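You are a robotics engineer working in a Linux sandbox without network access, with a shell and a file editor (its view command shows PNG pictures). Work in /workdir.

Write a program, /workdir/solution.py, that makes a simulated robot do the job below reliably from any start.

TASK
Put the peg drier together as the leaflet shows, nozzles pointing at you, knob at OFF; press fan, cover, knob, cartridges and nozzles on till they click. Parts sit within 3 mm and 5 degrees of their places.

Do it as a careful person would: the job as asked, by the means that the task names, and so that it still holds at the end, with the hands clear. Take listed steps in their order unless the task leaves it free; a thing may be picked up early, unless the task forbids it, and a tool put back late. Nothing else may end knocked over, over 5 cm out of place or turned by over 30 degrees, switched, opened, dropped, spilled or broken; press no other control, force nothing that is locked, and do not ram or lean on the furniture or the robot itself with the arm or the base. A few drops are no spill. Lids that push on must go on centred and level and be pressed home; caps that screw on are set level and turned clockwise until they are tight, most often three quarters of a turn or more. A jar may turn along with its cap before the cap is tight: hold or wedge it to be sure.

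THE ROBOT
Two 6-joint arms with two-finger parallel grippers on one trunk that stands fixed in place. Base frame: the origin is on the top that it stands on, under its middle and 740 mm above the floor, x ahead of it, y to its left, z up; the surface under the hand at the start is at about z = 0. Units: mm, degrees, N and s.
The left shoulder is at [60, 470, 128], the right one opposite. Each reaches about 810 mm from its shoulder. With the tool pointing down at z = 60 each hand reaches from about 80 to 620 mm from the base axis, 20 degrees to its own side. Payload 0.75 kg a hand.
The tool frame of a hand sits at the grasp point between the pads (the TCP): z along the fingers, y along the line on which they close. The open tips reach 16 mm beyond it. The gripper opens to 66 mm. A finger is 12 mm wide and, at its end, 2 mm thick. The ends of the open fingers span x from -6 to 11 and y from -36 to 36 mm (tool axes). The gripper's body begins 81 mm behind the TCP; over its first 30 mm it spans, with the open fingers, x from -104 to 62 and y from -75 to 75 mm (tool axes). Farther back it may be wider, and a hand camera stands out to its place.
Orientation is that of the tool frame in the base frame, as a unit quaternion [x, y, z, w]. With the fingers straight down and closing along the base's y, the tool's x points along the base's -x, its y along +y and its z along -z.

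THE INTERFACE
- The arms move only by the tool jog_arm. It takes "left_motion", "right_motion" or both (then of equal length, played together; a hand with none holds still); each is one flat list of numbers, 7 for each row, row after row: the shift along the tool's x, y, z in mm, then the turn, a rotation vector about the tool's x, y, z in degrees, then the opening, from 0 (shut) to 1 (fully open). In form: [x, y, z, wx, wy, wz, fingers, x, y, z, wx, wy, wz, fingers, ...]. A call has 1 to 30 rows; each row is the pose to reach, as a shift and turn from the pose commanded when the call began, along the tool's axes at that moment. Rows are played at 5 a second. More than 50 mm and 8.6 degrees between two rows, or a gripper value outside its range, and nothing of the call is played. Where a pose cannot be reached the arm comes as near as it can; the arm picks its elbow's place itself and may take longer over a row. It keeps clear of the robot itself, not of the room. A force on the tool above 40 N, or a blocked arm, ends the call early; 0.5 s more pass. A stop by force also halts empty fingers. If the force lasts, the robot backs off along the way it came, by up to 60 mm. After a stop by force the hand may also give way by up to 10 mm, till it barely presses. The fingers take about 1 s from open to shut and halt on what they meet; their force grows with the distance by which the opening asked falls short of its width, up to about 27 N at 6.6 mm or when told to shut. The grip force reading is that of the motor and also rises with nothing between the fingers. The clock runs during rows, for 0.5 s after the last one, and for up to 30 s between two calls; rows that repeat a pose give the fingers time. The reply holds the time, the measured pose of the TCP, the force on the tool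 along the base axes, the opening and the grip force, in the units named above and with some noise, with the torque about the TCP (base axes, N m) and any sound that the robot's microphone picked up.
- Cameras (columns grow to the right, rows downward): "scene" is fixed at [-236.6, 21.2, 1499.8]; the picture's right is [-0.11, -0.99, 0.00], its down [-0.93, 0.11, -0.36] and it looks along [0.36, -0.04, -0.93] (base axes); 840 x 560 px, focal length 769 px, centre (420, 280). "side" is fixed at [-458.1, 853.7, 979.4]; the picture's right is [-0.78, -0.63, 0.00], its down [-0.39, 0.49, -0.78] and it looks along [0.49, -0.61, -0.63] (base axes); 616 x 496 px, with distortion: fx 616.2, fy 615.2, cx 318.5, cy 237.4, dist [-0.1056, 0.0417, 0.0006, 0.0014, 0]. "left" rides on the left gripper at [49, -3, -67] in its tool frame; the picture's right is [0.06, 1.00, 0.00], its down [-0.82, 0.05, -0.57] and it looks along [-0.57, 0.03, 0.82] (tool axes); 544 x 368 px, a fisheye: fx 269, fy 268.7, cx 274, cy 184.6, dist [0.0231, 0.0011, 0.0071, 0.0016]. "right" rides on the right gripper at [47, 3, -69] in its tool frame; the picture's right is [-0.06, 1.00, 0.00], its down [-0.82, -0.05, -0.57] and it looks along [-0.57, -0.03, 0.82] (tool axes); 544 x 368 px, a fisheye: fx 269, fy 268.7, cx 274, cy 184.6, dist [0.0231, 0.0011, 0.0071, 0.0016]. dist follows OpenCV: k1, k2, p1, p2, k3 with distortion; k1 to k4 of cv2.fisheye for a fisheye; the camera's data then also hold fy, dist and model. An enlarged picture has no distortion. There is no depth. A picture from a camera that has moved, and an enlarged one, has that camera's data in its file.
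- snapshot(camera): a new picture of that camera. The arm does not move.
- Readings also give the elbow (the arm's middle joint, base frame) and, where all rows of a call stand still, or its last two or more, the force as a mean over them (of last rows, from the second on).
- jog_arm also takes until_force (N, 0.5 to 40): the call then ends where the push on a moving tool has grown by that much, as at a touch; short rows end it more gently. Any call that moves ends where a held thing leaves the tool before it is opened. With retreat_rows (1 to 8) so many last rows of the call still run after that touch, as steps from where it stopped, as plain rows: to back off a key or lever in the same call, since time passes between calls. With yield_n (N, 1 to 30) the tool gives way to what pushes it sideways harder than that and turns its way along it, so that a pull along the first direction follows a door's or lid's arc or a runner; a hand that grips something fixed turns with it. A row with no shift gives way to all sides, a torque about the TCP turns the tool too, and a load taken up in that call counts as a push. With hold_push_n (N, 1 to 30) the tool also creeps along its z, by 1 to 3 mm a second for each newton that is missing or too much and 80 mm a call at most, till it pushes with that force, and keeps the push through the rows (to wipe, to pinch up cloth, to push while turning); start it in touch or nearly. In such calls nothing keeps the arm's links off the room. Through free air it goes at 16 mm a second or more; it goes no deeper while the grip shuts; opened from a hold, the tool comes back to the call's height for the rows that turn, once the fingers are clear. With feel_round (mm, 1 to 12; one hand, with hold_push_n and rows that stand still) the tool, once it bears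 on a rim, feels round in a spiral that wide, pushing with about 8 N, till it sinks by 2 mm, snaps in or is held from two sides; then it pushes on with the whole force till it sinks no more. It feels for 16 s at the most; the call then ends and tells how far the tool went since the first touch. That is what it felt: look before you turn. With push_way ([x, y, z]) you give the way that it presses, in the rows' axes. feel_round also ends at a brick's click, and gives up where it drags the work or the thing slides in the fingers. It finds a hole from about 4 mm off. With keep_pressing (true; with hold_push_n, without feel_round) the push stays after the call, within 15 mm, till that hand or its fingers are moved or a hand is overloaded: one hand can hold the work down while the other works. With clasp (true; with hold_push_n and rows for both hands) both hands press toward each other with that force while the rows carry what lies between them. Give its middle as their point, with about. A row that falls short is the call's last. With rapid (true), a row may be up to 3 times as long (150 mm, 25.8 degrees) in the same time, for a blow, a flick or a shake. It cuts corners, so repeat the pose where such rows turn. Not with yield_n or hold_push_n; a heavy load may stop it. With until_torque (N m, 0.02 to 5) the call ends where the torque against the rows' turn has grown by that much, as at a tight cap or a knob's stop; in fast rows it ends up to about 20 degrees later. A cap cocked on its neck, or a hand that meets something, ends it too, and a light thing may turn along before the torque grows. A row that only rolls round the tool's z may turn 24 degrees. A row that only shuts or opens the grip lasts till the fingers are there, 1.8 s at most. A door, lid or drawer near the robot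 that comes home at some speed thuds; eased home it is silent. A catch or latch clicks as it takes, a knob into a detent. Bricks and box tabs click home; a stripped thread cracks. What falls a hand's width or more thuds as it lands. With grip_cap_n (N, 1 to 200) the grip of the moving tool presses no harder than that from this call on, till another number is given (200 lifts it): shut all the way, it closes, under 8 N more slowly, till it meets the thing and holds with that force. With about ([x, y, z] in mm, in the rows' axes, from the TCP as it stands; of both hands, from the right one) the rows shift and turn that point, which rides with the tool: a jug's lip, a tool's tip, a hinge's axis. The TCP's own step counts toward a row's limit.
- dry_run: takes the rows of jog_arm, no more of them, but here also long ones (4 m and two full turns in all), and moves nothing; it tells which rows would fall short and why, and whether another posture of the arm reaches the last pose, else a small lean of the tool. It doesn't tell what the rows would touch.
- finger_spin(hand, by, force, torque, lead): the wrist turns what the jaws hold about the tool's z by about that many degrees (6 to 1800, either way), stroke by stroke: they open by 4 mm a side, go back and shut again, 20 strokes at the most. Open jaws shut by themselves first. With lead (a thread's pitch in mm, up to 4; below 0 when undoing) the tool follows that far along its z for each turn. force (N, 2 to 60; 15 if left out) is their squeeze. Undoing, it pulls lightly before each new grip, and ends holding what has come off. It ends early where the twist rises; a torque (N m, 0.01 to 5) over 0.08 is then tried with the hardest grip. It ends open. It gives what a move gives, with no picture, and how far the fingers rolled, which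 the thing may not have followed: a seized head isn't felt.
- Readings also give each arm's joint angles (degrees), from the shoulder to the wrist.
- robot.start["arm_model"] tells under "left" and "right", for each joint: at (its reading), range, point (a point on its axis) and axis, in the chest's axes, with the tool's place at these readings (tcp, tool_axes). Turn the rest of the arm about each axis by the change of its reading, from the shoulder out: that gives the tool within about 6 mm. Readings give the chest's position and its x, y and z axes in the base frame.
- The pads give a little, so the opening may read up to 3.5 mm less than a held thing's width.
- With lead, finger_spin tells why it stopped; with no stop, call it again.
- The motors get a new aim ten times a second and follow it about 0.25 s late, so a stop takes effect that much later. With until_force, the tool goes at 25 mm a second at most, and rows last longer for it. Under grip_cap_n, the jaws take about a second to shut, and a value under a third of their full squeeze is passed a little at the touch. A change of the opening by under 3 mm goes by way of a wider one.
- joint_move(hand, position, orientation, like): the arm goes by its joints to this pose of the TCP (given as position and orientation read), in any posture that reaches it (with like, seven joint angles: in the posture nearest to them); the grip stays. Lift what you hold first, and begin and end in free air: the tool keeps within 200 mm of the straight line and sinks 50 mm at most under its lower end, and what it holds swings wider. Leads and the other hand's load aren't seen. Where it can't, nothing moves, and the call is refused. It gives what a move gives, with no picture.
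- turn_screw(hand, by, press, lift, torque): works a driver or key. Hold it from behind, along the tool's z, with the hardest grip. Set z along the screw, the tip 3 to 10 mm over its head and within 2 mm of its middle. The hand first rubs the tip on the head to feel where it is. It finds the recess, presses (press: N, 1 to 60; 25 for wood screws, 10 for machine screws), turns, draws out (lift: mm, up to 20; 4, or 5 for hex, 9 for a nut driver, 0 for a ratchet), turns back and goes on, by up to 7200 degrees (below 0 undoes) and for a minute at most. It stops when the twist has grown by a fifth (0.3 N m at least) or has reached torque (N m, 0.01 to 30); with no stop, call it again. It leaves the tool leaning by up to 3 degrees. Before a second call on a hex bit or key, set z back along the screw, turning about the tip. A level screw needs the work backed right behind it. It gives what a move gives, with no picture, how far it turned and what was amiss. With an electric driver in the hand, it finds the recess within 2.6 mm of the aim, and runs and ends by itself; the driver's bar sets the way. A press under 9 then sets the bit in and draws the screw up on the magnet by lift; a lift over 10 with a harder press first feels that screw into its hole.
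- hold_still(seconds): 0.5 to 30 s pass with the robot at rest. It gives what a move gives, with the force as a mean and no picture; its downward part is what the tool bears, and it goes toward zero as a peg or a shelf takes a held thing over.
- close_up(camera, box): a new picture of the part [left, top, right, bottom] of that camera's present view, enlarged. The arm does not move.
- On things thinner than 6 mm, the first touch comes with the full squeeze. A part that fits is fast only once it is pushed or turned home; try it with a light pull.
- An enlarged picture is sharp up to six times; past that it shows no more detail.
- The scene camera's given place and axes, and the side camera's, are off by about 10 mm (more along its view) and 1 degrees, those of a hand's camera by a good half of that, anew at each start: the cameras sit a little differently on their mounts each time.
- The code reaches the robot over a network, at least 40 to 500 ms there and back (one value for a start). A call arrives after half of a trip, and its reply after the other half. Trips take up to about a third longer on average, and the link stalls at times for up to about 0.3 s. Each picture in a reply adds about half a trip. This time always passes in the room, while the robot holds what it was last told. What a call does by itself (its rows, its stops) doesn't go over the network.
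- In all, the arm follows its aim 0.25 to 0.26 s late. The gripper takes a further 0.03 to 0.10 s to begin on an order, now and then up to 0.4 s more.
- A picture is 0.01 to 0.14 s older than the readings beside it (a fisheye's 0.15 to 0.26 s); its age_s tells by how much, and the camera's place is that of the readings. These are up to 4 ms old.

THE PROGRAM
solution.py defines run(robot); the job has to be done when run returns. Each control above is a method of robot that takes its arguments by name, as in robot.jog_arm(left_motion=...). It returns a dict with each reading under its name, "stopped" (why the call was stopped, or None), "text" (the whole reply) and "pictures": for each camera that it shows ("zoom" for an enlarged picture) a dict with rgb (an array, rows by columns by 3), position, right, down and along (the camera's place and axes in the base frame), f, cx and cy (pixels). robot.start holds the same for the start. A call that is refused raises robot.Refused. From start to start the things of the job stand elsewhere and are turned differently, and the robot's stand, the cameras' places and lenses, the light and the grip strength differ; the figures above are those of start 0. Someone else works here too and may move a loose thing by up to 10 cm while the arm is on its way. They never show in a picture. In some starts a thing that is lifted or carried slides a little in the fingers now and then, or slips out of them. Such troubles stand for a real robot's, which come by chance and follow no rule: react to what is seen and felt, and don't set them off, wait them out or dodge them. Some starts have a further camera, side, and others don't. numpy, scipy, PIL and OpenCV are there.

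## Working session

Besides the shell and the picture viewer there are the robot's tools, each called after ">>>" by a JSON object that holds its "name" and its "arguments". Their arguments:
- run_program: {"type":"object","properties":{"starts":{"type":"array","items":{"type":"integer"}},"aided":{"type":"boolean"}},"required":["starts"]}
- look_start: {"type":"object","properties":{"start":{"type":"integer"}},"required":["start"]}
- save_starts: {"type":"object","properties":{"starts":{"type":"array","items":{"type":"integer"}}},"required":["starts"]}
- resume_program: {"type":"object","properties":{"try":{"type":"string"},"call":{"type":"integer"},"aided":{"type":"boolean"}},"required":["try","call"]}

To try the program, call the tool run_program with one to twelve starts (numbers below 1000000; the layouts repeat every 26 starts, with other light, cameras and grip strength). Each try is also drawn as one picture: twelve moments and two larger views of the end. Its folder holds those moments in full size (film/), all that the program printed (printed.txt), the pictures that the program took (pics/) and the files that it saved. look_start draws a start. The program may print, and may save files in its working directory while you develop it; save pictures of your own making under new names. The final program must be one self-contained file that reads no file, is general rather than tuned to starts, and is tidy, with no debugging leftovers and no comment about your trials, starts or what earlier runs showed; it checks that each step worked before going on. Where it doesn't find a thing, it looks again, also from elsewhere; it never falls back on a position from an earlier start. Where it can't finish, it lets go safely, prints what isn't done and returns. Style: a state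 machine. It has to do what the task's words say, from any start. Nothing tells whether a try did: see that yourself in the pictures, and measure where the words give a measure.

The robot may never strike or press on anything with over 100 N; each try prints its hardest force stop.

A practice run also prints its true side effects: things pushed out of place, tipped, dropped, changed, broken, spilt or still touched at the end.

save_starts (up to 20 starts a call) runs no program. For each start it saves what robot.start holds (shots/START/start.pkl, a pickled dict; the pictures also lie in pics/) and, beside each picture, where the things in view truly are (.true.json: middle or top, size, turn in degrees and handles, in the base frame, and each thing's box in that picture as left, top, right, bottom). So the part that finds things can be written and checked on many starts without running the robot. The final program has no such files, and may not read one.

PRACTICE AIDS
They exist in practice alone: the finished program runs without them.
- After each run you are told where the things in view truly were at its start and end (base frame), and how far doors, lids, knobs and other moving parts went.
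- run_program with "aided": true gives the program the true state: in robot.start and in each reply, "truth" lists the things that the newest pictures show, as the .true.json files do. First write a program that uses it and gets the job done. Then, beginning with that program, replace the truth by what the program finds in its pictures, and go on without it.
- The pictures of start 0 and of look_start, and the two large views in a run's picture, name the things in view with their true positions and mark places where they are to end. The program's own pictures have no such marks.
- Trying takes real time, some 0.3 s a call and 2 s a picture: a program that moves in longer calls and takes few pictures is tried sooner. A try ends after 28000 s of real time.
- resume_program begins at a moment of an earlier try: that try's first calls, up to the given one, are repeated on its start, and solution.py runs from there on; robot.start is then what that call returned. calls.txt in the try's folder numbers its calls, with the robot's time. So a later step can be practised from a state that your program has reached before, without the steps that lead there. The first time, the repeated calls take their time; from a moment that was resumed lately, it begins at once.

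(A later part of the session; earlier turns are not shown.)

```bash
cd /workdir && ls -la . src dev && wc -l src/*.py dev/*.py
```

```text
.:
total 96
drwxr-xr-x  9 agent agent  4096 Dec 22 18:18 .
drwxr-xr-x 22 root  root   4096 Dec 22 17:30 ..
-rw-r--r--  1 agent agent   414 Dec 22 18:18 build.py
drwxr-xr-x  3 agent agent  4096 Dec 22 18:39 dev
drwxr-xr-x  2 agent agent  4096 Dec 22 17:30 pics
drwxr-xr-x 13 agent agent  4096 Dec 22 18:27 runs
drwxr-xr-x 28 agent agent  4096 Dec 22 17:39 shots
-rw-r--r--  1 agent agent 48432 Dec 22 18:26 solution.py
drwxr-xr-x  2 agent agent  4096 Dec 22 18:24 src
drwxr-xr-x  3 agent agent  4096 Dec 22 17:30 start0
-rw-r--r--  1 agent agent   802 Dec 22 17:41 top.py
drwxr-xr-x  2 agent agent  4096 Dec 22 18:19 v

dev:
total 316
drwxr-xr-x 3 agent agent   4096 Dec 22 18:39 .
drwxr-xr-x 9 agent agent   4096 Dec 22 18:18 ..
drwxr-xr-x 2 agent agent   4096 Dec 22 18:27 __pycache__
-rw-r--r-- 1 agent agent 171651 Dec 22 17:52 cal.pkl
-rw-r--r-- 1 agent agent   1211 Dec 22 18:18 dbg.py
-rw-r--r-- 1 agent agent   1757 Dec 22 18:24 fake.py
-rw-r--r-- 1 agent agent   1809 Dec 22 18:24 harness.py
-rw-r--r-- 1 agent agent   4287 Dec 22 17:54 k0.py
-rw-r--r-- 1 agent agent  38634 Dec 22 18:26 lib.py
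-rw-r--r-- 1 agent agent   1425 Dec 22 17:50 m1.py
-rw-r--r-- 1 agent agent   2635 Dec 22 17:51 m2.py
-rw-r--r-- 1 agent agent   2634 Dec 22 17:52 m3.py
-rw-r--r-- 1 agent agent   1700 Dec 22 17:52 m4.py
-rw-r--r-- 1 agent agent   1533 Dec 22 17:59 m5.py
-rw-r--r-- 1 agent agent    913 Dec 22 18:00 m6.py
-rw-r--r-- 1 agent agent   1661 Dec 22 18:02 m7.py
-rw-r--r-- 1 agent agent   1376 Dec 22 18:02 m8.py
-rw-r--r-- 1 agent agent    614 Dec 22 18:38 sh.py
-rw-r--r-- 1 agent agent   4043 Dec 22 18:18 t1.pkl
-rw-r--r-- 1 agent agent   1872 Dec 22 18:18 t1.py
-rw-r--r-- 1 agent agent   2706 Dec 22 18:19 t2.py
-rw-r--r-- 1 agent agent    875 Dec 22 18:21 t3.py
-rw-r--r-- 1 agent agent   1670 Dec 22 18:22 t4.py
-rw-r--r-- 1 agent agent   2152 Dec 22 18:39 t5.py
-rw-r--r-- 1 agent agent   4722 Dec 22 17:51 v0.py
-rw-r--r-- 1 agent agent   7985 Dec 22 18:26 x1.py

src:
total 56
drwxr-xr-x 2 agent agent  4096 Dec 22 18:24 .
drwxr-xr-x 9 agent agent  4096 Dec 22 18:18 ..
-rw-r--r-- 1 agent agent  5307 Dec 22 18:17 a_geometry.py
-rw-r--r-- 1 agent agent  5361 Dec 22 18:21 b_models.py
-rw-r--r-- 1 agent agent 11185 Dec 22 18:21 c_vision.py
-rw-r--r-- 1 agent agent 11992 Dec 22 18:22 d_arm.py
-rw-r--r-- 1 agent agent  4789 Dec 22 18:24 e_plan.py
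   147 src/a_geometry.py
   111 src/b_models.py
   214 src/c_vision.py
   231 src/d_arm.py
   105 src/e_plan.py
    20 dev/dbg.py
    27 dev/fake.py
    28 dev/harness.py
    81 dev/k0.py
   808 dev/lib.py
    23 dev/m1.py
    42 dev/m2.py
    51 dev/m3.py
    29 dev/m4.py
    25 dev/m5.py
    14 dev/m6.py
    25 dev/m7.py
    23 dev/m8.py
     7 dev/sh.py
    25 dev/t1.py
    42 dev/t2.py
    11 dev/t3.py
    22 dev/t4.py
    25 dev/t5.py
    77 dev/v0.py
   101 dev/x1.py
  2314 total
```

```bash
cd /workdir && cat src/a_geometry.py src/b_models.py
```

```text
"""Assembles the peg shoe drier with two soft arms, guided by the cameras.

The arms are first calibrated against the drier's base. Each part is then found by fitting its shape
to the edges in pictures, picked up, measured again in the hand, lined up with its seat, pressed home
and checked. Units are mm, degrees and N; a pose is a 4 x 4 matrix in the robot's base frame.
"""
from dataclasses import dataclass, field
from enum import Enum, auto
from itertools import product

import cv2
import numpy as np
from scipy.optimize import least_squares
from scipy.sparse.csgraph import dijkstra
from scipy.spatial import ConvexHull
from scipy.spatial.transform import Rotation


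# ---------------------------------------------------------------- poses and convex bodies

X, Y, Z = 0, 1, 2
inv = np.linalg.inv


def norm(vectors):
    return np.linalg.norm(vectors, axis=-1)


def unit(vectors):
    return vectors / (norm(vectors)[..., None] + 1e-12)


def wrap(degrees, period=360):
    return (degrees + period / 2) % period - period / 2


def shift(x=0.0, y=0.0, z=0.0):
    pose = np.tile(np.eye(4), np.broadcast(x, y, z).shape + (1, 1))
    pose[..., X, 3], pose[..., Y, 3], pose[..., Z, 3] = x, y, z
    return pose


def turn(axis, degrees):
    angle = np.radians(degrees)
    pose = np.tile(np.eye(4), np.shape(angle) + (1, 1))
    i, j = (axis + 1) % 3, (axis + 2) % 3
    pose[..., i, i] = pose[..., j, j] = np.cos(angle)
    pose[..., j, i], pose[..., i, j] = np.sin(angle), -np.sin(angle)
    return pose


def pose_of(motion):
    """The pose for a shift and a rotation vector, given as six numbers."""
    motion = np.asarray(motion, float)
    pose = shift(*motion.T[:3])
    pose[..., :3, :3] = Rotation.from_rotvec(motion[..., 3:], degrees=True).as_matrix()
    return pose


def motion_of(pose):
    spin = Rotation.from_matrix(pose[..., :3, :3]).as_rotvec(degrees=True)
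    return np.concatenate([pose[..., :3, 3], spin], -1)


def carry(pose, points):
    return np.asarray(points) @ np.swapaxes(pose[..., :3, :3], -1, -2) + pose[..., None, :3, 3]


def place_of(pose):
    return pose[..., :3, 3]


def yaw_of(pose):
    return np.degrees(np.arctan2(pose[..., Y, X], pose[..., X, X]))


def tilt_of(pose):
    return np.degrees(np.arccos(np.clip(pose[..., Z, Z], -1, 1)))


def level(pose, height):
    """The pose set upright at the given height."""
    return shift(pose[X, 3], pose[Y, 3], height) @ turn(Z, yaw_of(pose))


class Solid:
    """A convex body, kept as its corners and its bounding planes."""

    def __init__(self, corners, planes=None):
        self.corners = np.asarray(corners, float)
        if planes is None:
            planes = np.unique(ConvexHull(self.corners).equations.round(4), axis=0)
        self.planes = planes
        self.low, self.high = self.corners.min(0), self.corners.max(0)

    def at(self, pose):
        return Solid(carry(pose, self.corners), self.planes @ inv(pose))

    def heights(self, points):
        """How far the points lie outside each of the planes."""
        return points @ self.planes[:, :3].T + self.planes[:, 3]

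    def hides(self, eye, points, margin):
        """Which points lie behind this body, grown by the margin, as seen from the eye."""
        start, end = self.heights(eye) - margin, self.heights(points) - margin
        crossing = start / (start - end + 1e-12)
        enter = np.where(start > 0, np.where(end < 0, crossing, np.inf), 0).max(1)
        leave = np.where((start <= 0) & (end > 0), crossing, 1).min(1)
        return enter < leave

    def beads(self):
        """Balls (x, y, z, radius) that fill the body's bounding box."""
        radius = (self.high - self.low).min() / 2
        counts = np.ceil((self.high - self.low - 2 * radius) / (1.3 * radius) + 0.8).astype(int)
        rows = [np.linspace(a + radius, b - radius, n) for a, b, n in zip(self.low, self.high, counts)]
        return np.array([(*centre, 1.25 * radius) for centre in product(*rows)])


def block(xs, ys, zs):
    return Solid(list(product(xs, ys, zs)))


def ring(radius, height=0.0, count=36):
    angle = (np.arange(count) + 0.3) * 2 * np.pi / count
    return np.stack([radius * np.cos(angle), radius * np.sin(angle), np.full(count, float(height))], 1)


def lathe(*profile):
    """The round body through the given (radius, height) pairs."""
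    return Solid(np.vstack([ring(radius, height) for radius, height in profile]))


def clearance(centres, radii, solids, limit):
    """The least gap between each set of balls (..., n, 3) and the solids, up to the limit."""
    points = centres.reshape(-1, 3)
    radii = np.broadcast_to(radii, centres.shape[:-1]).ravel()
    gaps = np.full(len(points), float(limit))
    reach = limit + radii.max()
    low, high = points.min(0) - reach, points.max(0) + reach
    for solid in solids:
        if (solid.high > low).all() and (solid.low < high).all():
            beyond = np.maximum(solid.low - points, points - solid.high)
            beyond = np.maximum(np.maximum(beyond[:, X], beyond[:, Y]), beyond[:, Z])
            near = np.flatnonzero(beyond - radii < gaps)
            distance = np.maximum(solid.heights(points[near]).max(1), beyond[near])
            gaps[near] = np.minimum(gaps[near], distance - radii[near])
    return gaps.reshape(centres.shape[:-1]).min(-1)


# ---------------------------------------------------------------- shapes of the parts

def mark(points, across, sight=(-1.0, 1.0)):
    """Edge points on an upward face: place, way from strong to weak, face normal and range of sight."""
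    count = len(points)
    return np.hstack([points, across, np.tile([0, 0, 1.0], (count, 1)), np.tile(sight, (count, 1))])


def circle(x, y, z, radius, outward=1, sight=(-1.0, 1.0)):
    ways = ring(1.0, count=int(np.clip(2.5 * radius, 20, 44)))
    return mark([x, y, z] + radius * ways, outward * ways, sight)


def rectangle(x, y, z, half_x, half_y, outward=1, sight=(-1.0, 1.0), spacing=2.5):
    points, ways = [], []
    for side, (depth, length) in enumerate([(half_x, half_y), (half_y, half_x)] * 2):
        pose = shift(x, y, z) @ turn(Z, 90 * side)
        along = np.linspace(-0.85, 0.85, max(2, int(2 * length / spacing))) * length
        points += [carry(pose, [(depth, a, 0) for a in along])]
        ways += [outward * pose[:3, X]] * len(along)
    return mark(np.vstack(points), np.array(ways), sight)


def posed(pose, marks):
    spin = pose[:3, :3].T
    return np.hstack([carry(pose, marks[:, :3]), marks[:, 3:6] @ spin, marks[:, 6:9] @ spin, marks[:, 9:]])


class Model:
    """A thing's shape, with its origin under its middle: convex bodies, and edges that show on them.

    `shade` names the picture channel in which the outline shows; `marks` maps channels to further edges.
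    """

    def __init__(self, name, shade, solids, **marks):
        self.name, self.shade, self.solids = name, shade, solids
        self.marks = {channel: np.vstack(edges) for channel, edges in marks.items()}
        self.corners = np.vstack([solid.corners for solid in solids])
        low, high = self.corners.min(0), self.corners.max(0)
        self.middle, self.height, self.radius = (low + high) / 2, high[Z], norm(high - low) / 2
        self.beads = np.vstack([solid.beads() for solid in solids])


def rounded_block(half_x, half_y, height, edge):
    cuts = [(a, b, c) for a, b, c in product((0, edge), repeat=3) if a + b + c == 2 * edge]
    return Solid([(i * (half_x - a), j * (half_y - b), height / 2 + k * (height / 2 - c))
                  for a, b, c in cuts for i, j, k in product((-1, 1), repeat=3)])


def nozzle_model(cup=17.0, mouth=12.1, start=30.0, knee=52.5, ahead=28.5, top=75.8, taper=1.2, bore=9.0):
    """A cup that tapers along a curve to a mouth, which looks along -y."""
    t = np.linspace(0, 1, 7)
    heights = (1 - t) ** 2 * start + 2 * t * (1 - t) * knee + t ** 2 * top
    leans = np.degrees(np.arctan2(t * ahead, (1 - t) * (knee - start) + t * (top - knee)))
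    poses = shift(0, -ahead * t ** 2, heights) @ turn(X, leans)
    rings = [carry(pose, ring(radius, count=24)) for pose, radius in zip(poses, cup + (mouth - cup) * t ** taper)]
    solids = [lathe((cup, 0), (cup, start))] + [Solid(np.vstack(pair)) for pair in zip(rings, rings[1:])]
    return Model("nozzle", "orange", solids, bright=[posed(poses[-1], circle(0, 0, 0.2, bore, -1))])


DECK = 62.0
SOCKETS = [(-120, 50), (-120, -50), (120, 50), (120, -50)]
BAYS = [(-58.1, -4.5), (58.1, -4.5)]
WELL, PIN = (0, 45), (0, -52)


def base_model():
    """The base, with its origin on the deck and its front toward -y."""
    far, near = (0.2, 1), (-1, -0.25)
    solids = [block((-160, 160), (-95, 95), (-DECK, 0)), lathe((3, 0), (3, 10)).at(shift(*PIN))]
    edges = [rectangle(0, 0, 0, 160, 95, -1, (0.02, 1), 6), circle(*WELL, 0, 26.2, -1, far)]
    for x, y in SOCKETS:
        solids += [lathe((16.5, 0), (16.5, 7)).at(shift(x, y))]
        edges += [circle(x, y, 7, 16.5, 1, far), circle(x, y, 7, 13.3, -1, far), circle(x, y, 0, 16.5, -1, near)]
    for x, y in BAYS:
        solids += [block((x - 12, x + 12), (y - 18.5, y + 18.5), (0, 14))]
        edges += [rectangle(x, y, 14, 12, 18.5, 1, far, 4), rectangle(x, y, 14, 9.5, 15.5, -1, far, 4),
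                  rectangle(x, y, 0, 12, 18.5, -1, near, 4)]
    return Model("base", None, solids, bright=edges)


BASE = base_model()
FAN = Model("fan", "red", [lathe((21, 0), (21, 2.4)), lathe((6.9, 2.4), (6.9, 31), (6.2, 32))])
FILTER = Model("filter", "any", [lathe((25.5, 0), (25.5, 26))],
               bright=[circle(0, 0, 26, 10.8), circle(0, 0, 26, 25.5, -1)])
COVER = Model("cover", "teal", [lathe((29.5, 0), (29.5, 23.3), (28.2, 24.4))],
              bright=[circle(0, 0, 25, r + 1.15 * way, -way) for r in (6.9, 11.9, 16.9, 21.9) for way in (-1, 1)])
CARTRIDGE = Model("cartridge", "green", [rounded_block(9, 15, 40, 1.0)])
KNOB = Model("knob", "orange", [lathe((16, 0), (16, 13), (14.9, 18.6), (13.6, 19.8))],
             orange=[rectangle(0, 8.3, 20, 1.65, 6.3, -1, spacing=0.8)])
TRAY = Model("tray", "teal", [block((-29, 29), (-85, 85), (0, 16))],
             teal=[circle(0, y, 2, 17.3, -1) for y in (-50, 50)])
TUBE = Model("tube", "any", [lathe((12, 0), (13, 1.5), (13, 27)), lathe((21, 27), (21, 30)),
                             lathe((15, 30), (15, 145)), lathe((13, 145), (13, 160.2), (11, 162.5))],
             bright=[circle(0, 0, 163, 9.3, -1)])
NOZZLE = nozzle_model()


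@dataclass(eq=False)
class Thing:
    model: Model
    pose: np.ndarray

    def solids(self):
        return [solid.at(self.pose) for solid in self.model.solids]

    @property
    def middle(self):
        return carry(self.pose, [self.model.middle])[0]
```

```bash
cd /workdir && cat src/c_vision.py
```

```text
# ---------------------------------------------------------------- fitting shapes to pictures

HUES = {"orange": (0.86, 0.51), "red": (1.0, 0.04), "green": (-0.7, 0.71), "teal": (-0.99, -0.1)}


def camera_pose(picture):
    axes = np.stack([picture["right"], picture["down"], picture["along"]], 1)
    pose = shift(*picture["position"])
    pose[:3, :3] = Rotation.from_matrix(axes).as_matrix()
    return pose


def white_of(picture):
    """The colour of the bright grey surfaces, which fill most of any wide picture."""
    pixels = picture["rgb"][::4, ::4].reshape(-1, 3).astype(np.float32)
    grey = pixels.mean(1)
    return np.median(pixels[(grey >= np.percentile(grey, 60)) & (grey <= np.percentile(grey, 90))], 0)


def sample(image, pixels):
    x, y = pixels.astype(np.float32).transpose(2, 0, 1)
    return cv2.remap(image, x, y, cv2.INTER_LINEAR, borderMode=cv2.BORDER_CONSTANT)


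class View:
    """An undistorted picture, the pose of its camera, and the bodies that may block its sight."""

    def __init__(self, picture, pose, white):
        self.rgb = cv2.GaussianBlur(picture["rgb"].astype(np.float32) / white, (0, 0), 0.8)
        self.f, self.centre = picture["f"], np.array([picture["cx"], picture["cy"]]) - 0.5
        self.size = np.array(self.rgb.shape[1::-1])
        self.pose, self.screens, self.channels = pose, [], {}

    @property
    def eye(self):
        return place_of(self.pose)

    def depths(self, points):
        return np.maximum((points - self.eye) @ self.pose[:3, Z], 1.0)

    def pixels(self, points):
        return (points - self.eye) @ self.pose[:3, :2] * (self.f / self.depths(points))[..., None] + self.centre

    def shows(self, points, border=0.0):
        pixels = self.pixels(points)
        return ((pixels > border) & (pixels < self.size - 1 - border)).all(-1)

    def point_at(self, pixel, height):
        """Where the line of sight through a pixel reaches the given height."""
        ray = self.pose[:3, :3] @ np.append((pixel - self.centre) / self.f, 1)
        return self.eye + ray * (height - self.eye[Z]) / min(ray[Z], -1e-3)

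    def channel(self, name):
        """How strongly each pixel shows one of the hues, or else its brightness."""
        if name not in self.channels:
            red, green, blue = cv2.split(self.rgb)
            grey = (red + green + blue) / 3
            if name in HUES:
                u, v = HUES[name]
                along, across = (red - green) * u + (green - blue) * v, (red - green) * v - (green - blue) * u
                self.channels[name] = np.clip((along - 2 * np.abs(across)) / (grey + 0.1), 0, 0.7)
            else:
                self.channels[name] = np.log(grey + 0.15)
        return self.channels[name]

    def hidden(self, points, solids, margin):
        """Which of the points lie behind any of the solids."""
        near = points + unit(self.eye - points) * (1 + 2 * max(margin, 0))
        low, high = np.minimum(points.min(0), self.eye) - margin, np.maximum(points.max(0), self.eye) + margin
        hidden = np.zeros(len(points), bool)
        for solid in solids:
            if (solid.high > low).all() and (solid.low < high).all():
                size = norm(solid.high - solid.low) / 2 + 2 * abs(margin)
                close = norm(np.cross((solid.high + solid.low) / 2 - self.eye, unit(near - self.eye))) < size
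                hidden[close] |= solid.hides(self.eye, near[close], margin)
        return hidden


def outline(view, model, pose):
    """Evenly spaced points on a thing's outline, and the outline's normals there."""
    cover = np.zeros(view.size[::-1], np.uint8)
    spacing = norm(np.ptp(view.pixels(carry(pose, model.corners)).clip(0, view.size), axis=0)) / 70 + 0.5
    points, tangents = [], []
    for solid in model.solids:
        corners = carry(pose, solid.corners)
        pixels = view.pixels(corners).clip(-1e4, 1e4)
        order = cv2.convexHull(pixels.astype(np.float32), returnPoints=False)[:, 0]
        cv2.fillConvexPoly(cover, (pixels[order] * 16).astype(np.int32), 1, shift=4)
        order = np.append(order, order[0])
        corners = corners[order]
        sides = np.diff(corners, axis=0)
        ends = np.append(0, norm(np.diff(pixels[order], axis=0)).cumsum())
        stations = np.arange(0.5, ends[-1], max(spacing, ends[-1] / 400))
        index = np.searchsorted(ends, stations) - 1
        points += [corners[index] + sides[index] * ((stations - ends[index]) / np.diff(ends)[index])[:, None]]
        tangents += [sides[index]]
    points = np.vstack(points)
    normals = unit(np.cross(np.vstack(tangents), points - view.eye))
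    outside = view.pixels(points) + 2 * unit(normals @ view.pose[:3, :2])
    free = sample(cover, outside[None])[0] == 0
    return points[free], normals[free]


def edges_of(view, model, pose, screened=True):
    """Yields the edges that should show, for each channel, as points and normals from strong to weak."""
    sets = [(model.shade, *outline(view, model, pose))] if model.shade else []
    for channel, marks in model.marks.items():
        points, across, facing, sight = np.hsplit(posed(pose, marks), [3, 6, 9])
        back = unit(view.eye - points)
        lean = (back * across).sum(1)
        seen = ((back * facing).sum(1) > 0.25) & (lean >= sight[:, 0]) & (lean <= sight[:, 1])
        sets += [(channel, points[seen], unit(np.cross(np.cross(facing, across), back))[seen])]
    for channel, points, normals in sets:
        seen = view.shows(points, 3)
        if screened and seen.any():
            seen[seen] = ~view.hidden(points[seen], view.screens, 1.5)
        if seen.any():
            yield channel, points[seen], normals[seen]


def match_edges(view, model, pose, reach):
    """For each edge point: place, normal, offset to the edge in the picture, its strength and mm per pixel."""
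    matches = [np.zeros((0, 9))]
    for channel, points, normals in edges_of(view, model, pose):
        ways = normals @ view.pose[:3, :2]
        scales = view.depths(points) / view.f * norm(ways)
        span = int(np.clip(reach / np.median(scales), 3, 60))
        steps = np.arange(-span - 2, span + 3)
        pixels = view.pixels(points)[:, None] + unit(ways)[:, None] * steps[:, None]
        profile = sample(view.channel(channel), pixels.clip(0, view.size - 1))
        drop = profile[:, :-2] - profile[:, 2:]
        if channel == "any":
            drop = np.abs(drop)
        before, peak, after = drop[:, :-2], drop[:, 1:-1], drop[:, 2:]
        steps = steps[2:-2]
        merit = np.sqrt(peak.clip(0)) * np.exp(-0.5 * (steps / (0.7 * span)) ** 2) * (peak >= before) * (peak >= after)
        best = np.arange(len(points)), merit.argmax(1)
        bend = np.minimum(before[best] - 2 * peak[best] + after[best], -1e-6)
        offsets = (steps[best[1]] + (0.5 * (before[best] - after[best]) / bend).clip(-0.5, 0.5)) * scales
        strength = (peak[best] / (0.08 if channel in HUES else 0.05) - 0.25).clip(0, 1) * (merit[best] > 0)
        matches += [np.column_stack([points, normals, offsets, strength, scales])]
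    return np.vstack(matches)


def converge(views, model, pivot, local, spread, reach, motion):
    """Matches edges and corrects the pose in turn, within an ever shorter reach."""
    prior, pose, agreement = np.diag(1 / spread ** 2), pivot @ pose_of(motion) @ local, 0.0
    for width in [*np.geomspace(reach, 1.0, 2 + int(np.log2(reach) * 1.5)), 1.0]:
        matches = np.vstack([match_edges(view, model, pose, width) for view in views])
        if len(matches) < 12:
            return pose, 0.0
        points, normals, (offsets, strength, scales) = matches[:, :3], matches[:, 3:6], matches[:, 6:].T
        normals = normals @ pivot[:3, :3]
        slopes = np.hstack([normals, np.radians(np.cross(carry(inv(pivot), points) - motion[:3], normals))])
        noise = np.hypot(0.15, 0.4 * scales)
        trust = strength / noise ** 2 * min(1.0, 40 * len(views) / len(matches))
        step = np.zeros(6)
        for slack in (1.0, 0.5, 0.3, 0.2):
            weights = trust / (1 + ((slopes @ step - offsets) / np.maximum(slack * width, 1.5 * noise)) ** 2) ** 2
            step = np.linalg.solve(slopes.T * weights @ slopes + prior, slopes.T @ (weights * offsets) - prior @ motion)
        motion = motion + step
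        pose = pivot @ pose_of(motion) @ local
        agreement = np.mean(strength * (np.abs(slopes @ step - offsets) < np.hypot(0.5, scales)))
    return pose, agreement


def fit(views, model, pose, spread, reach, pivot=None, tries=5):
    """Moves a pose till the model's edges lie on those in the views; gives it, and the share that do.

    `spread` tells how far the pose may be off along and about the axes of `pivot`, which is upright and in
    the thing's middle if left out. Edges are first sought within `reach`, from up to `tries` first guesses.
    """
    if pivot is None:
        pivot = shift(*carry(pose, [model.middle])[0])
    spread, best = np.asarray(spread, float), (pose, 0.0)
    scatter = np.minimum(spread, [reach] * 3 + [np.degrees(reach / model.radius)] * 3)
    guesses = np.vstack([np.zeros(6), np.random.default_rng(0).normal(size=(tries - 1, 6)) * scatter * 0.7])
    for guess in guesses:
        result = converge(views, model, pivot, inv(pivot) @ pose, spread, reach, guess)
        best = max(best, result, key=lambda entry: entry[1])
        if best[1] > 0.93:
            break
    return best


def search(view, model, poses, radius):
    """Slides each pose over the table, up to `radius`, to where it fits best; gives them best first."""
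    middle = carry(poses[0], [model.middle])[0]
    scale = view.depths(middle) / view.f
    shrink = min(1.0, scale / max(radius / 14, model.radius / 60))
    span = int(np.ceil(radius / scale * shrink))
    slides = np.mgrid[-span:span + 1, -span:span + 1].reshape(2, -1).T
    slides = slides[norm(slides) <= span]
    fields, ranked = {}, []
    for pose in poses:
        scores, count = np.zeros(len(slides)), 0
        for channel, points, normals in edges_of(view, model, pose, screened=False):
            if channel not in fields:
                small = cv2.resize(view.channel(channel), None, fx=shrink, fy=shrink, interpolation=cv2.INTER_AREA)
                slope = np.dstack(np.gradient(cv2.GaussianBlur(small, (0, 0), 0.7))[::-1])
                fields[channel] = slope / (norm(slope)[..., None] + 0.03)
            pixels = (view.pixels(points[::2]) + 0.5) * shrink - 0.5
            found = sample(fields[channel], pixels[None] + slides[:, None])
            ways = unit(normals[::2] @ view.pose[:3, :2])
            along = -found[..., X] * ways[:, X] - found[..., Y] * ways[:, Y]
            if channel == "any":
                along = np.abs(along) - np.abs(found[..., X] * ways[:, Y] - found[..., Y] * ways[:, X])
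            scores, count = scores + along.sum(1), count + len(pixels)
        middle = carry(pose, [model.middle])[0]
        moved = view.point_at(view.pixels(middle) + slides[scores.argmax()] / shrink, middle[Z])
        ranked += [(scores.max() / (count + 10), shift(*(moved - middle)) @ pose)]
    return [pose for _, pose in sorted(ranked, key=lambda entry: -entry[0])]
```

```bash
cd /workdir && cat src/d_arm.py
```

```text
# ---------------------------------------------------------------- the arms

SHOULDERS = {"left": (60, 470, 128), "right": (60, -470, 128)}
ELBOW, FOREARM, HAND = (59.55, 0, 300), 300.0, 199.8
LOWEST = np.array([-110, -70, 20, -150, 10, -168.0])
HIGHEST = np.array([110, 66, 160, 150, 120, 168.0])
PARKED = np.array([0, -28, 78, 0, 90, 0.0])
SAG = np.array([0, -0.9, -0.5, 0, -0.05, 0])
FRICTION = np.array([0.1, 0.6, 0.43, 0.23, 0.22, 0.19])
FULL_OPENING = 66.0
PAD = 10.0

FINGER = np.array([[16, -2, 8, 0, 2], [-42, -24, 24, 5, 27], [-56, -29, 27, 7, 27], [-74, -21, 18, 7, 27.0]])
UPPER_ARM = [block((-25, 25), (-25, 25), (130, 315))]
LOWER_ARM = [block((-45, 45), (-48, 48), (-30, 100)), block((-28, 28), (-28, 28), (90, 180)),
             block((-45, 45), (-48, 48), (170, 330))]
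GRIPPER = [block((-22, 28), (-76, 76), (-105, -72)), block((-40, 14), (-24, 24), (-135, -85)),
           block((-118, -62), (-23, 23), (-138, -93)), block((-65, -40), (-15, 15), (-135, -110)),
           block((38, 64), (-16, 16), (-98, -72)), block((-35, 35), (-40, 40), (-220, -135))]
LINK_BEADS = [np.vstack([solid.beads() for solid in link]) + [0, 0, 0, 4] for link in (UPPER_ARM, LOWER_ARM, GRIPPER)]


def finger_points(opening, way):
    """Points on the surface of one finger; FINGER holds its sections as z, x from, x to, y from, y to."""
    heights = np.array([16, 10, 2, -8, -19, -30, -42, -56, -74])
    sections = np.array([np.interp(-heights, -FINGER[:, 0], column) for column in FINGER.T]).T
    return np.array([(x, way * (opening / 2 + y), z) for z, x0, x1, y0, y1 in sections
                     for x in (x0, (x0 + x1) / 2, x1) for y in (y0, y1)])


def hand_beads(opening):
    points = np.vstack([finger_points(opening, way) for way in (-1, 1)])
    return np.vstack([LINK_BEADS[2], np.column_stack([points, np.zeros(len(points))])])


def links(side, joints):
    """The poses of upper arm, forearm and tool."""
    waist, shoulder, elbow, roll, pitch, spin = np.moveaxis(joints, -1, 0)
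    upper = shift(*SHOULDERS[side]) @ turn(Z, waist) @ turn(Y, shoulder)
    lower = upper @ shift(*ELBOW) @ turn(Y, elbow)
    return upper, lower, lower @ shift(z=FOREARM) @ turn(Z, roll) @ turn(Y, pitch) @ turn(Z, spin) @ shift(z=HAND)


def solve(side, tool):
    """The joint angles for tool poses; not a number where the arm is too short."""
    x, y, z = np.moveaxis(place_of(tool) - HAND * tool[..., :3, Z] - SHOULDERS[side], -1, 0)
    upper, crook, out = norm(np.array(ELBOW)), np.arctan2(ELBOW[X], ELBOW[Z]), np.hypot(x, y)
    cosine = (out ** 2 + z ** 2 - upper ** 2 - FOREARM ** 2) / (2 * upper * FOREARM)
    bend = np.arccos(np.where(np.abs(cosine) <= 1, cosine, np.nan))
    lean = np.arctan2(out, z) - np.arctan2(FOREARM * np.sin(bend), upper + FOREARM * np.cos(bend))
    waist, shoulder, elbow = np.degrees([np.arctan2(y, x), lean - crook, bend + crook])
    wrist = turn(Y, -shoulder - elbow) @ turn(Z, -waist) @ tool
    roll, spin = np.arctan2(wrist[..., Y, Z], wrist[..., X, Z]), np.arctan2(wrist[..., Z, Y], -wrist[..., Z, X])
    return np.stack([waist, shoulder, elbow, np.degrees(roll), tilt_of(wrist), np.degrees(spin)], -1)


def slack(joints):
    """How far the joints are from a limit, or the wrist from the waist's axis; negative if not allowed."""
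    wrist_out = np.sin(np.radians(joints[..., 1] + 11)) + np.sin(np.radians(joints[..., 1] + joints[..., 2]))
    room = np.minimum(np.minimum(joints - LOWEST, HIGHEST - joints).min(-1), 100 * (wrist_out - 0.3))
    return np.nan_to_num(room, nan=-99.0)


def between(start, end, spacing):
    """Joint angles from start to end, so close that no point of the arm moves much more than `spacing`."""
    travel = np.radians(np.abs(end - start)) @ [500, 500, 400, 180, 200, 100]
    return np.linspace(start, end, 2 + int(travel / spacing))


class Setback(Exception):
    """A step did not work; the job looks again and plans anew."""


class Arm:
    """One arm with its gripper and camera. `joints` and `tool` are corrected by the calibration."""

    def __init__(self, robot, side):
        self.robot, self.side = robot, side
        self.offsets, self.mount = np.zeros(6), np.eye(4)
        self.held, self.grasp, self.grip = None, None, 1.0
        self.bias, self.ways = SAG.copy(), np.zeros(6)
        self.note(robot.start)
        self.aim = self.reading
        self.lens = robot.start["pictures"][side]
        self.white, self.bracket = white_of(self.lens), inv(self.reading) @ camera_pose(self.lens)

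    def note(self, reply):
        self.reading = shift(*reply[f"{self.side}_position"])
        self.reading[:3, :3] = Rotation.from_quat(reply[f"{self.side}_orientation"]).as_matrix()
        self.opening = reply[f"{self.side}_opening"]

    @property
    def joints(self):
        return solve(self.side, self.reading) + self.offsets

    @property
    def tool(self):
        return links(self.side, self.joints)[2]

    @property
    def camera(self):
        """The camera's pose in the tool frame."""
        return self.bracket @ self.mount

    def fingers(self):
        return [Solid(finger_points(self.opening, way)).at(self.tool) for way in (-1, 1)]

    def solids(self):
        poses = links(self.side, self.joints)
        bodies = [solid.at(pose) for link, pose in zip((UPPER_ARM, LOWER_ARM, GRIPPER), poses) for solid in link]
        return bodies + self.fingers()

    def gaps(self, joints, solids, opening=None, load=None, limit=30):
        """The room round the arm in each of the postures, with the beads of a load given in the tool frame."""
        hand = hand_beads(self.opening if opening is None else opening)
        beads = [*LINK_BEADS[:2], hand if load is None else np.vstack([hand, load])]
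        centres = np.concatenate([carry(pose, b[:, :3]) for pose, b in zip(links(self.side, joints), beads)], -2)
        return clearance(centres, np.concatenate([b[:, 3] for b in beads]), solids, limit)

    def load(self):
        if self.held is None:
            return None
        beads = self.held.model.beads
        return np.column_stack([carry(self.grasp, beads[:, :3]), beads[:, 3]])

    def look(self, points):
        """An enlarged picture that holds the given points."""
        local = carry(inv(self.tool @ self.camera), points)
        pixels = unit(local[:, :2]) * np.arctan2(norm(local[:, :2]), local[:, Z])[:, None] * self.lens["f"]
        picture = close_up(self.robot, self.side, pixels + [self.lens["cx"], self.lens["cy"]])
        self.reading = camera_pose(picture) @ inv(self.bracket)
        view = View(picture, self.tool @ self.camera, self.white)
        view.screens = self.fingers()
        return view

    def jog(self, poses, **options):
        """Plays commanded tool poses in one call."""
        rows = np.column_stack([motion_of(inv(self.aim) @ poses), np.full(len(poses), self.grip)])
        reply = self.robot.jog_arm(**{f"{self.side}_motion": rows.ravel().round(3).tolist()}, **options)
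        self.note(reply)
        self.aim = self.reading if reply["stopped"] else poses[-1]
        return reply

    def follow(self, path, rest=1):
        """Takes the joints through the postures, commanding each ahead by what gravity and friction take."""
        commands, last = [solve(self.side, self.aim)], self.joints
        for joints in path:
            self.ways = np.where(np.abs(joints - last) > 0.04, np.sign(joints - last), self.ways)
            commands, last = commands + [joints - self.offsets + self.bias + self.ways * FRICTION], joints
        poses = [self.aim]
        for start, end in zip(commands, commands[1:]):
            step = motion_of(inv(links(self.side, start)[2]) @ links(self.side, end)[2])
            count = 1 + int(max(norm(step[:3]) / 47, norm(step[3:]) / 8.2))
            poses += list(links(self.side, np.linspace(start, end, count + 1)[1:])[2])
        poses = np.array(poses[1:] + poses[-1:] * rest)
        while len(poses):
            turned = np.maximum.accumulate(norm(motion_of(inv(self.aim) @ poses[:30])[:, 3:]))
            reply = self.jog(poses[:np.sum(turned < 165)])
            if reply["stopped"]:
                raise Setback(f"the {self.side} arm was stopped: {reply['stopped']}")
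            poses = poses[np.sum(turned < 165):]
        error = last - self.joints
        if np.abs(error).max() > 5:
            raise Setback(f"the {self.side} arm did not get where it was sent")
        self.bias = np.clip(self.bias + 0.5 * error, SAG - 1.2, SAG + 1.2)

    def line(self, goal, step=20.0, rest=1):
        """Moves the tool straight to the goal, by `step` mm a row."""
        start = self.tool
        motion = motion_of(inv(start) @ goal)
        count = 1 + int(max(norm(motion[:3]), 4 * norm(motion[3:])) / step)
        path = solve(self.side, start @ pose_of(motion * np.linspace(0, 1, count + 1)[1:, None]))
        if slack(path).min() < -4:
            raise Setback(f"the {self.side} arm cannot follow a line")
        self.follow(path, rest)

    def route(self, goal, solids):
        """The shortest clear way to a posture, over a few postures in between."""
        start, load = self.joints, self.load()
        need = min(20, self.gaps(np.array([start, goal]), solids, load=load).min() - 2)
        lifts = [end - [0, lift, 0, 0, 0, 0] for end in (start, goal) for lift in (8, 18, 35)]
        random = np.random.default_rng(0)
        for count in (0, 30, 120):
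            mixes = start + random.uniform(size=(count, 6)) * (goal - start)
            mixes += random.normal(size=(count, 6)) * [15, 15, 20, 15, 20, 15] - [0, 15, 10, 0, 0, 0]
            stops = np.vstack([lifts, mixes])
            stops = np.vstack([start, goal, stops[(self.gaps(stops, solids, load=load) > 15) & (slack(stops) > 0)]])
            lengths, checked = norm((stops[:, None] - stops) * [1, 1, 1, 0.5, 0.5, 0.3]) + 10, set()
            for _ in range(150):
                total, before = dijkstra(lengths, indices=0, return_predecessors=True)
                if np.isinf(total[1]):
                    break
                order = [1]
                while order[0] != 0:
                    order.insert(0, before[order[0]])
                for a, b in set(zip(order, order[1:])) - checked:
                    if self.gaps(between(stops[a], stops[b], 25), solids, load=load).min() < need:
                        lengths[a, b] = lengths[b, a] = 0
                        break
                    checked.add((a, b))
                else:
                    return stops[order]
        raise Setback(f"no clear way for the {self.side} arm")

    def travel(self, goal, solids):
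        """Moves to a posture by a clear way, starting and stopping gently."""
        stops = self.route(goal, solids)
        dense = np.vstack([between(a, b, 8) for a, b in zip(stops, stops[1:])])
        poses = links(self.side, dense)[2]
        steps = motion_of(inv(poses[:-1]) @ poses[1:])
        paces = np.maximum(norm(steps[:, :3]) / 36, norm(steps[:, 3:]) / 7)
        clock = np.append(0, np.maximum(paces, np.abs(np.diff(dense, axis=0)).max(1) / 9).cumsum())
        count = int(clock[-1]) + 3
        speeds = np.minimum(1, np.minimum(np.arange(1, count + 1), np.arange(count, 0, -1)) / 3)
        times = speeds.cumsum() / speeds.sum() * clock[-1]
        self.follow(np.array([np.interp(times, clock, column) for column in dense.T]).T)

        self.grip = float(np.clip(opening / FULL_OPENING, 0, 1))
        return self.jog(np.array([self.aim] * 2))


def close_up(robot, camera, pixels):
    """An enlarged picture of the part of a camera's view that holds the given pixels."""
    size = np.array(robot.start["pictures"][camera]["rgb"].shape[1::-1])
    low, high = pixels.min(0).clip(0, size - 60), pixels.max(0).clip(60, size)
    spare = np.maximum(60 - (high - low), 0) / 2
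    box = np.append(low - spare, high + spare).round().astype(int).tolist()
    return robot.close_up(camera=camera, box=box)["pictures"]["zoom"]
```

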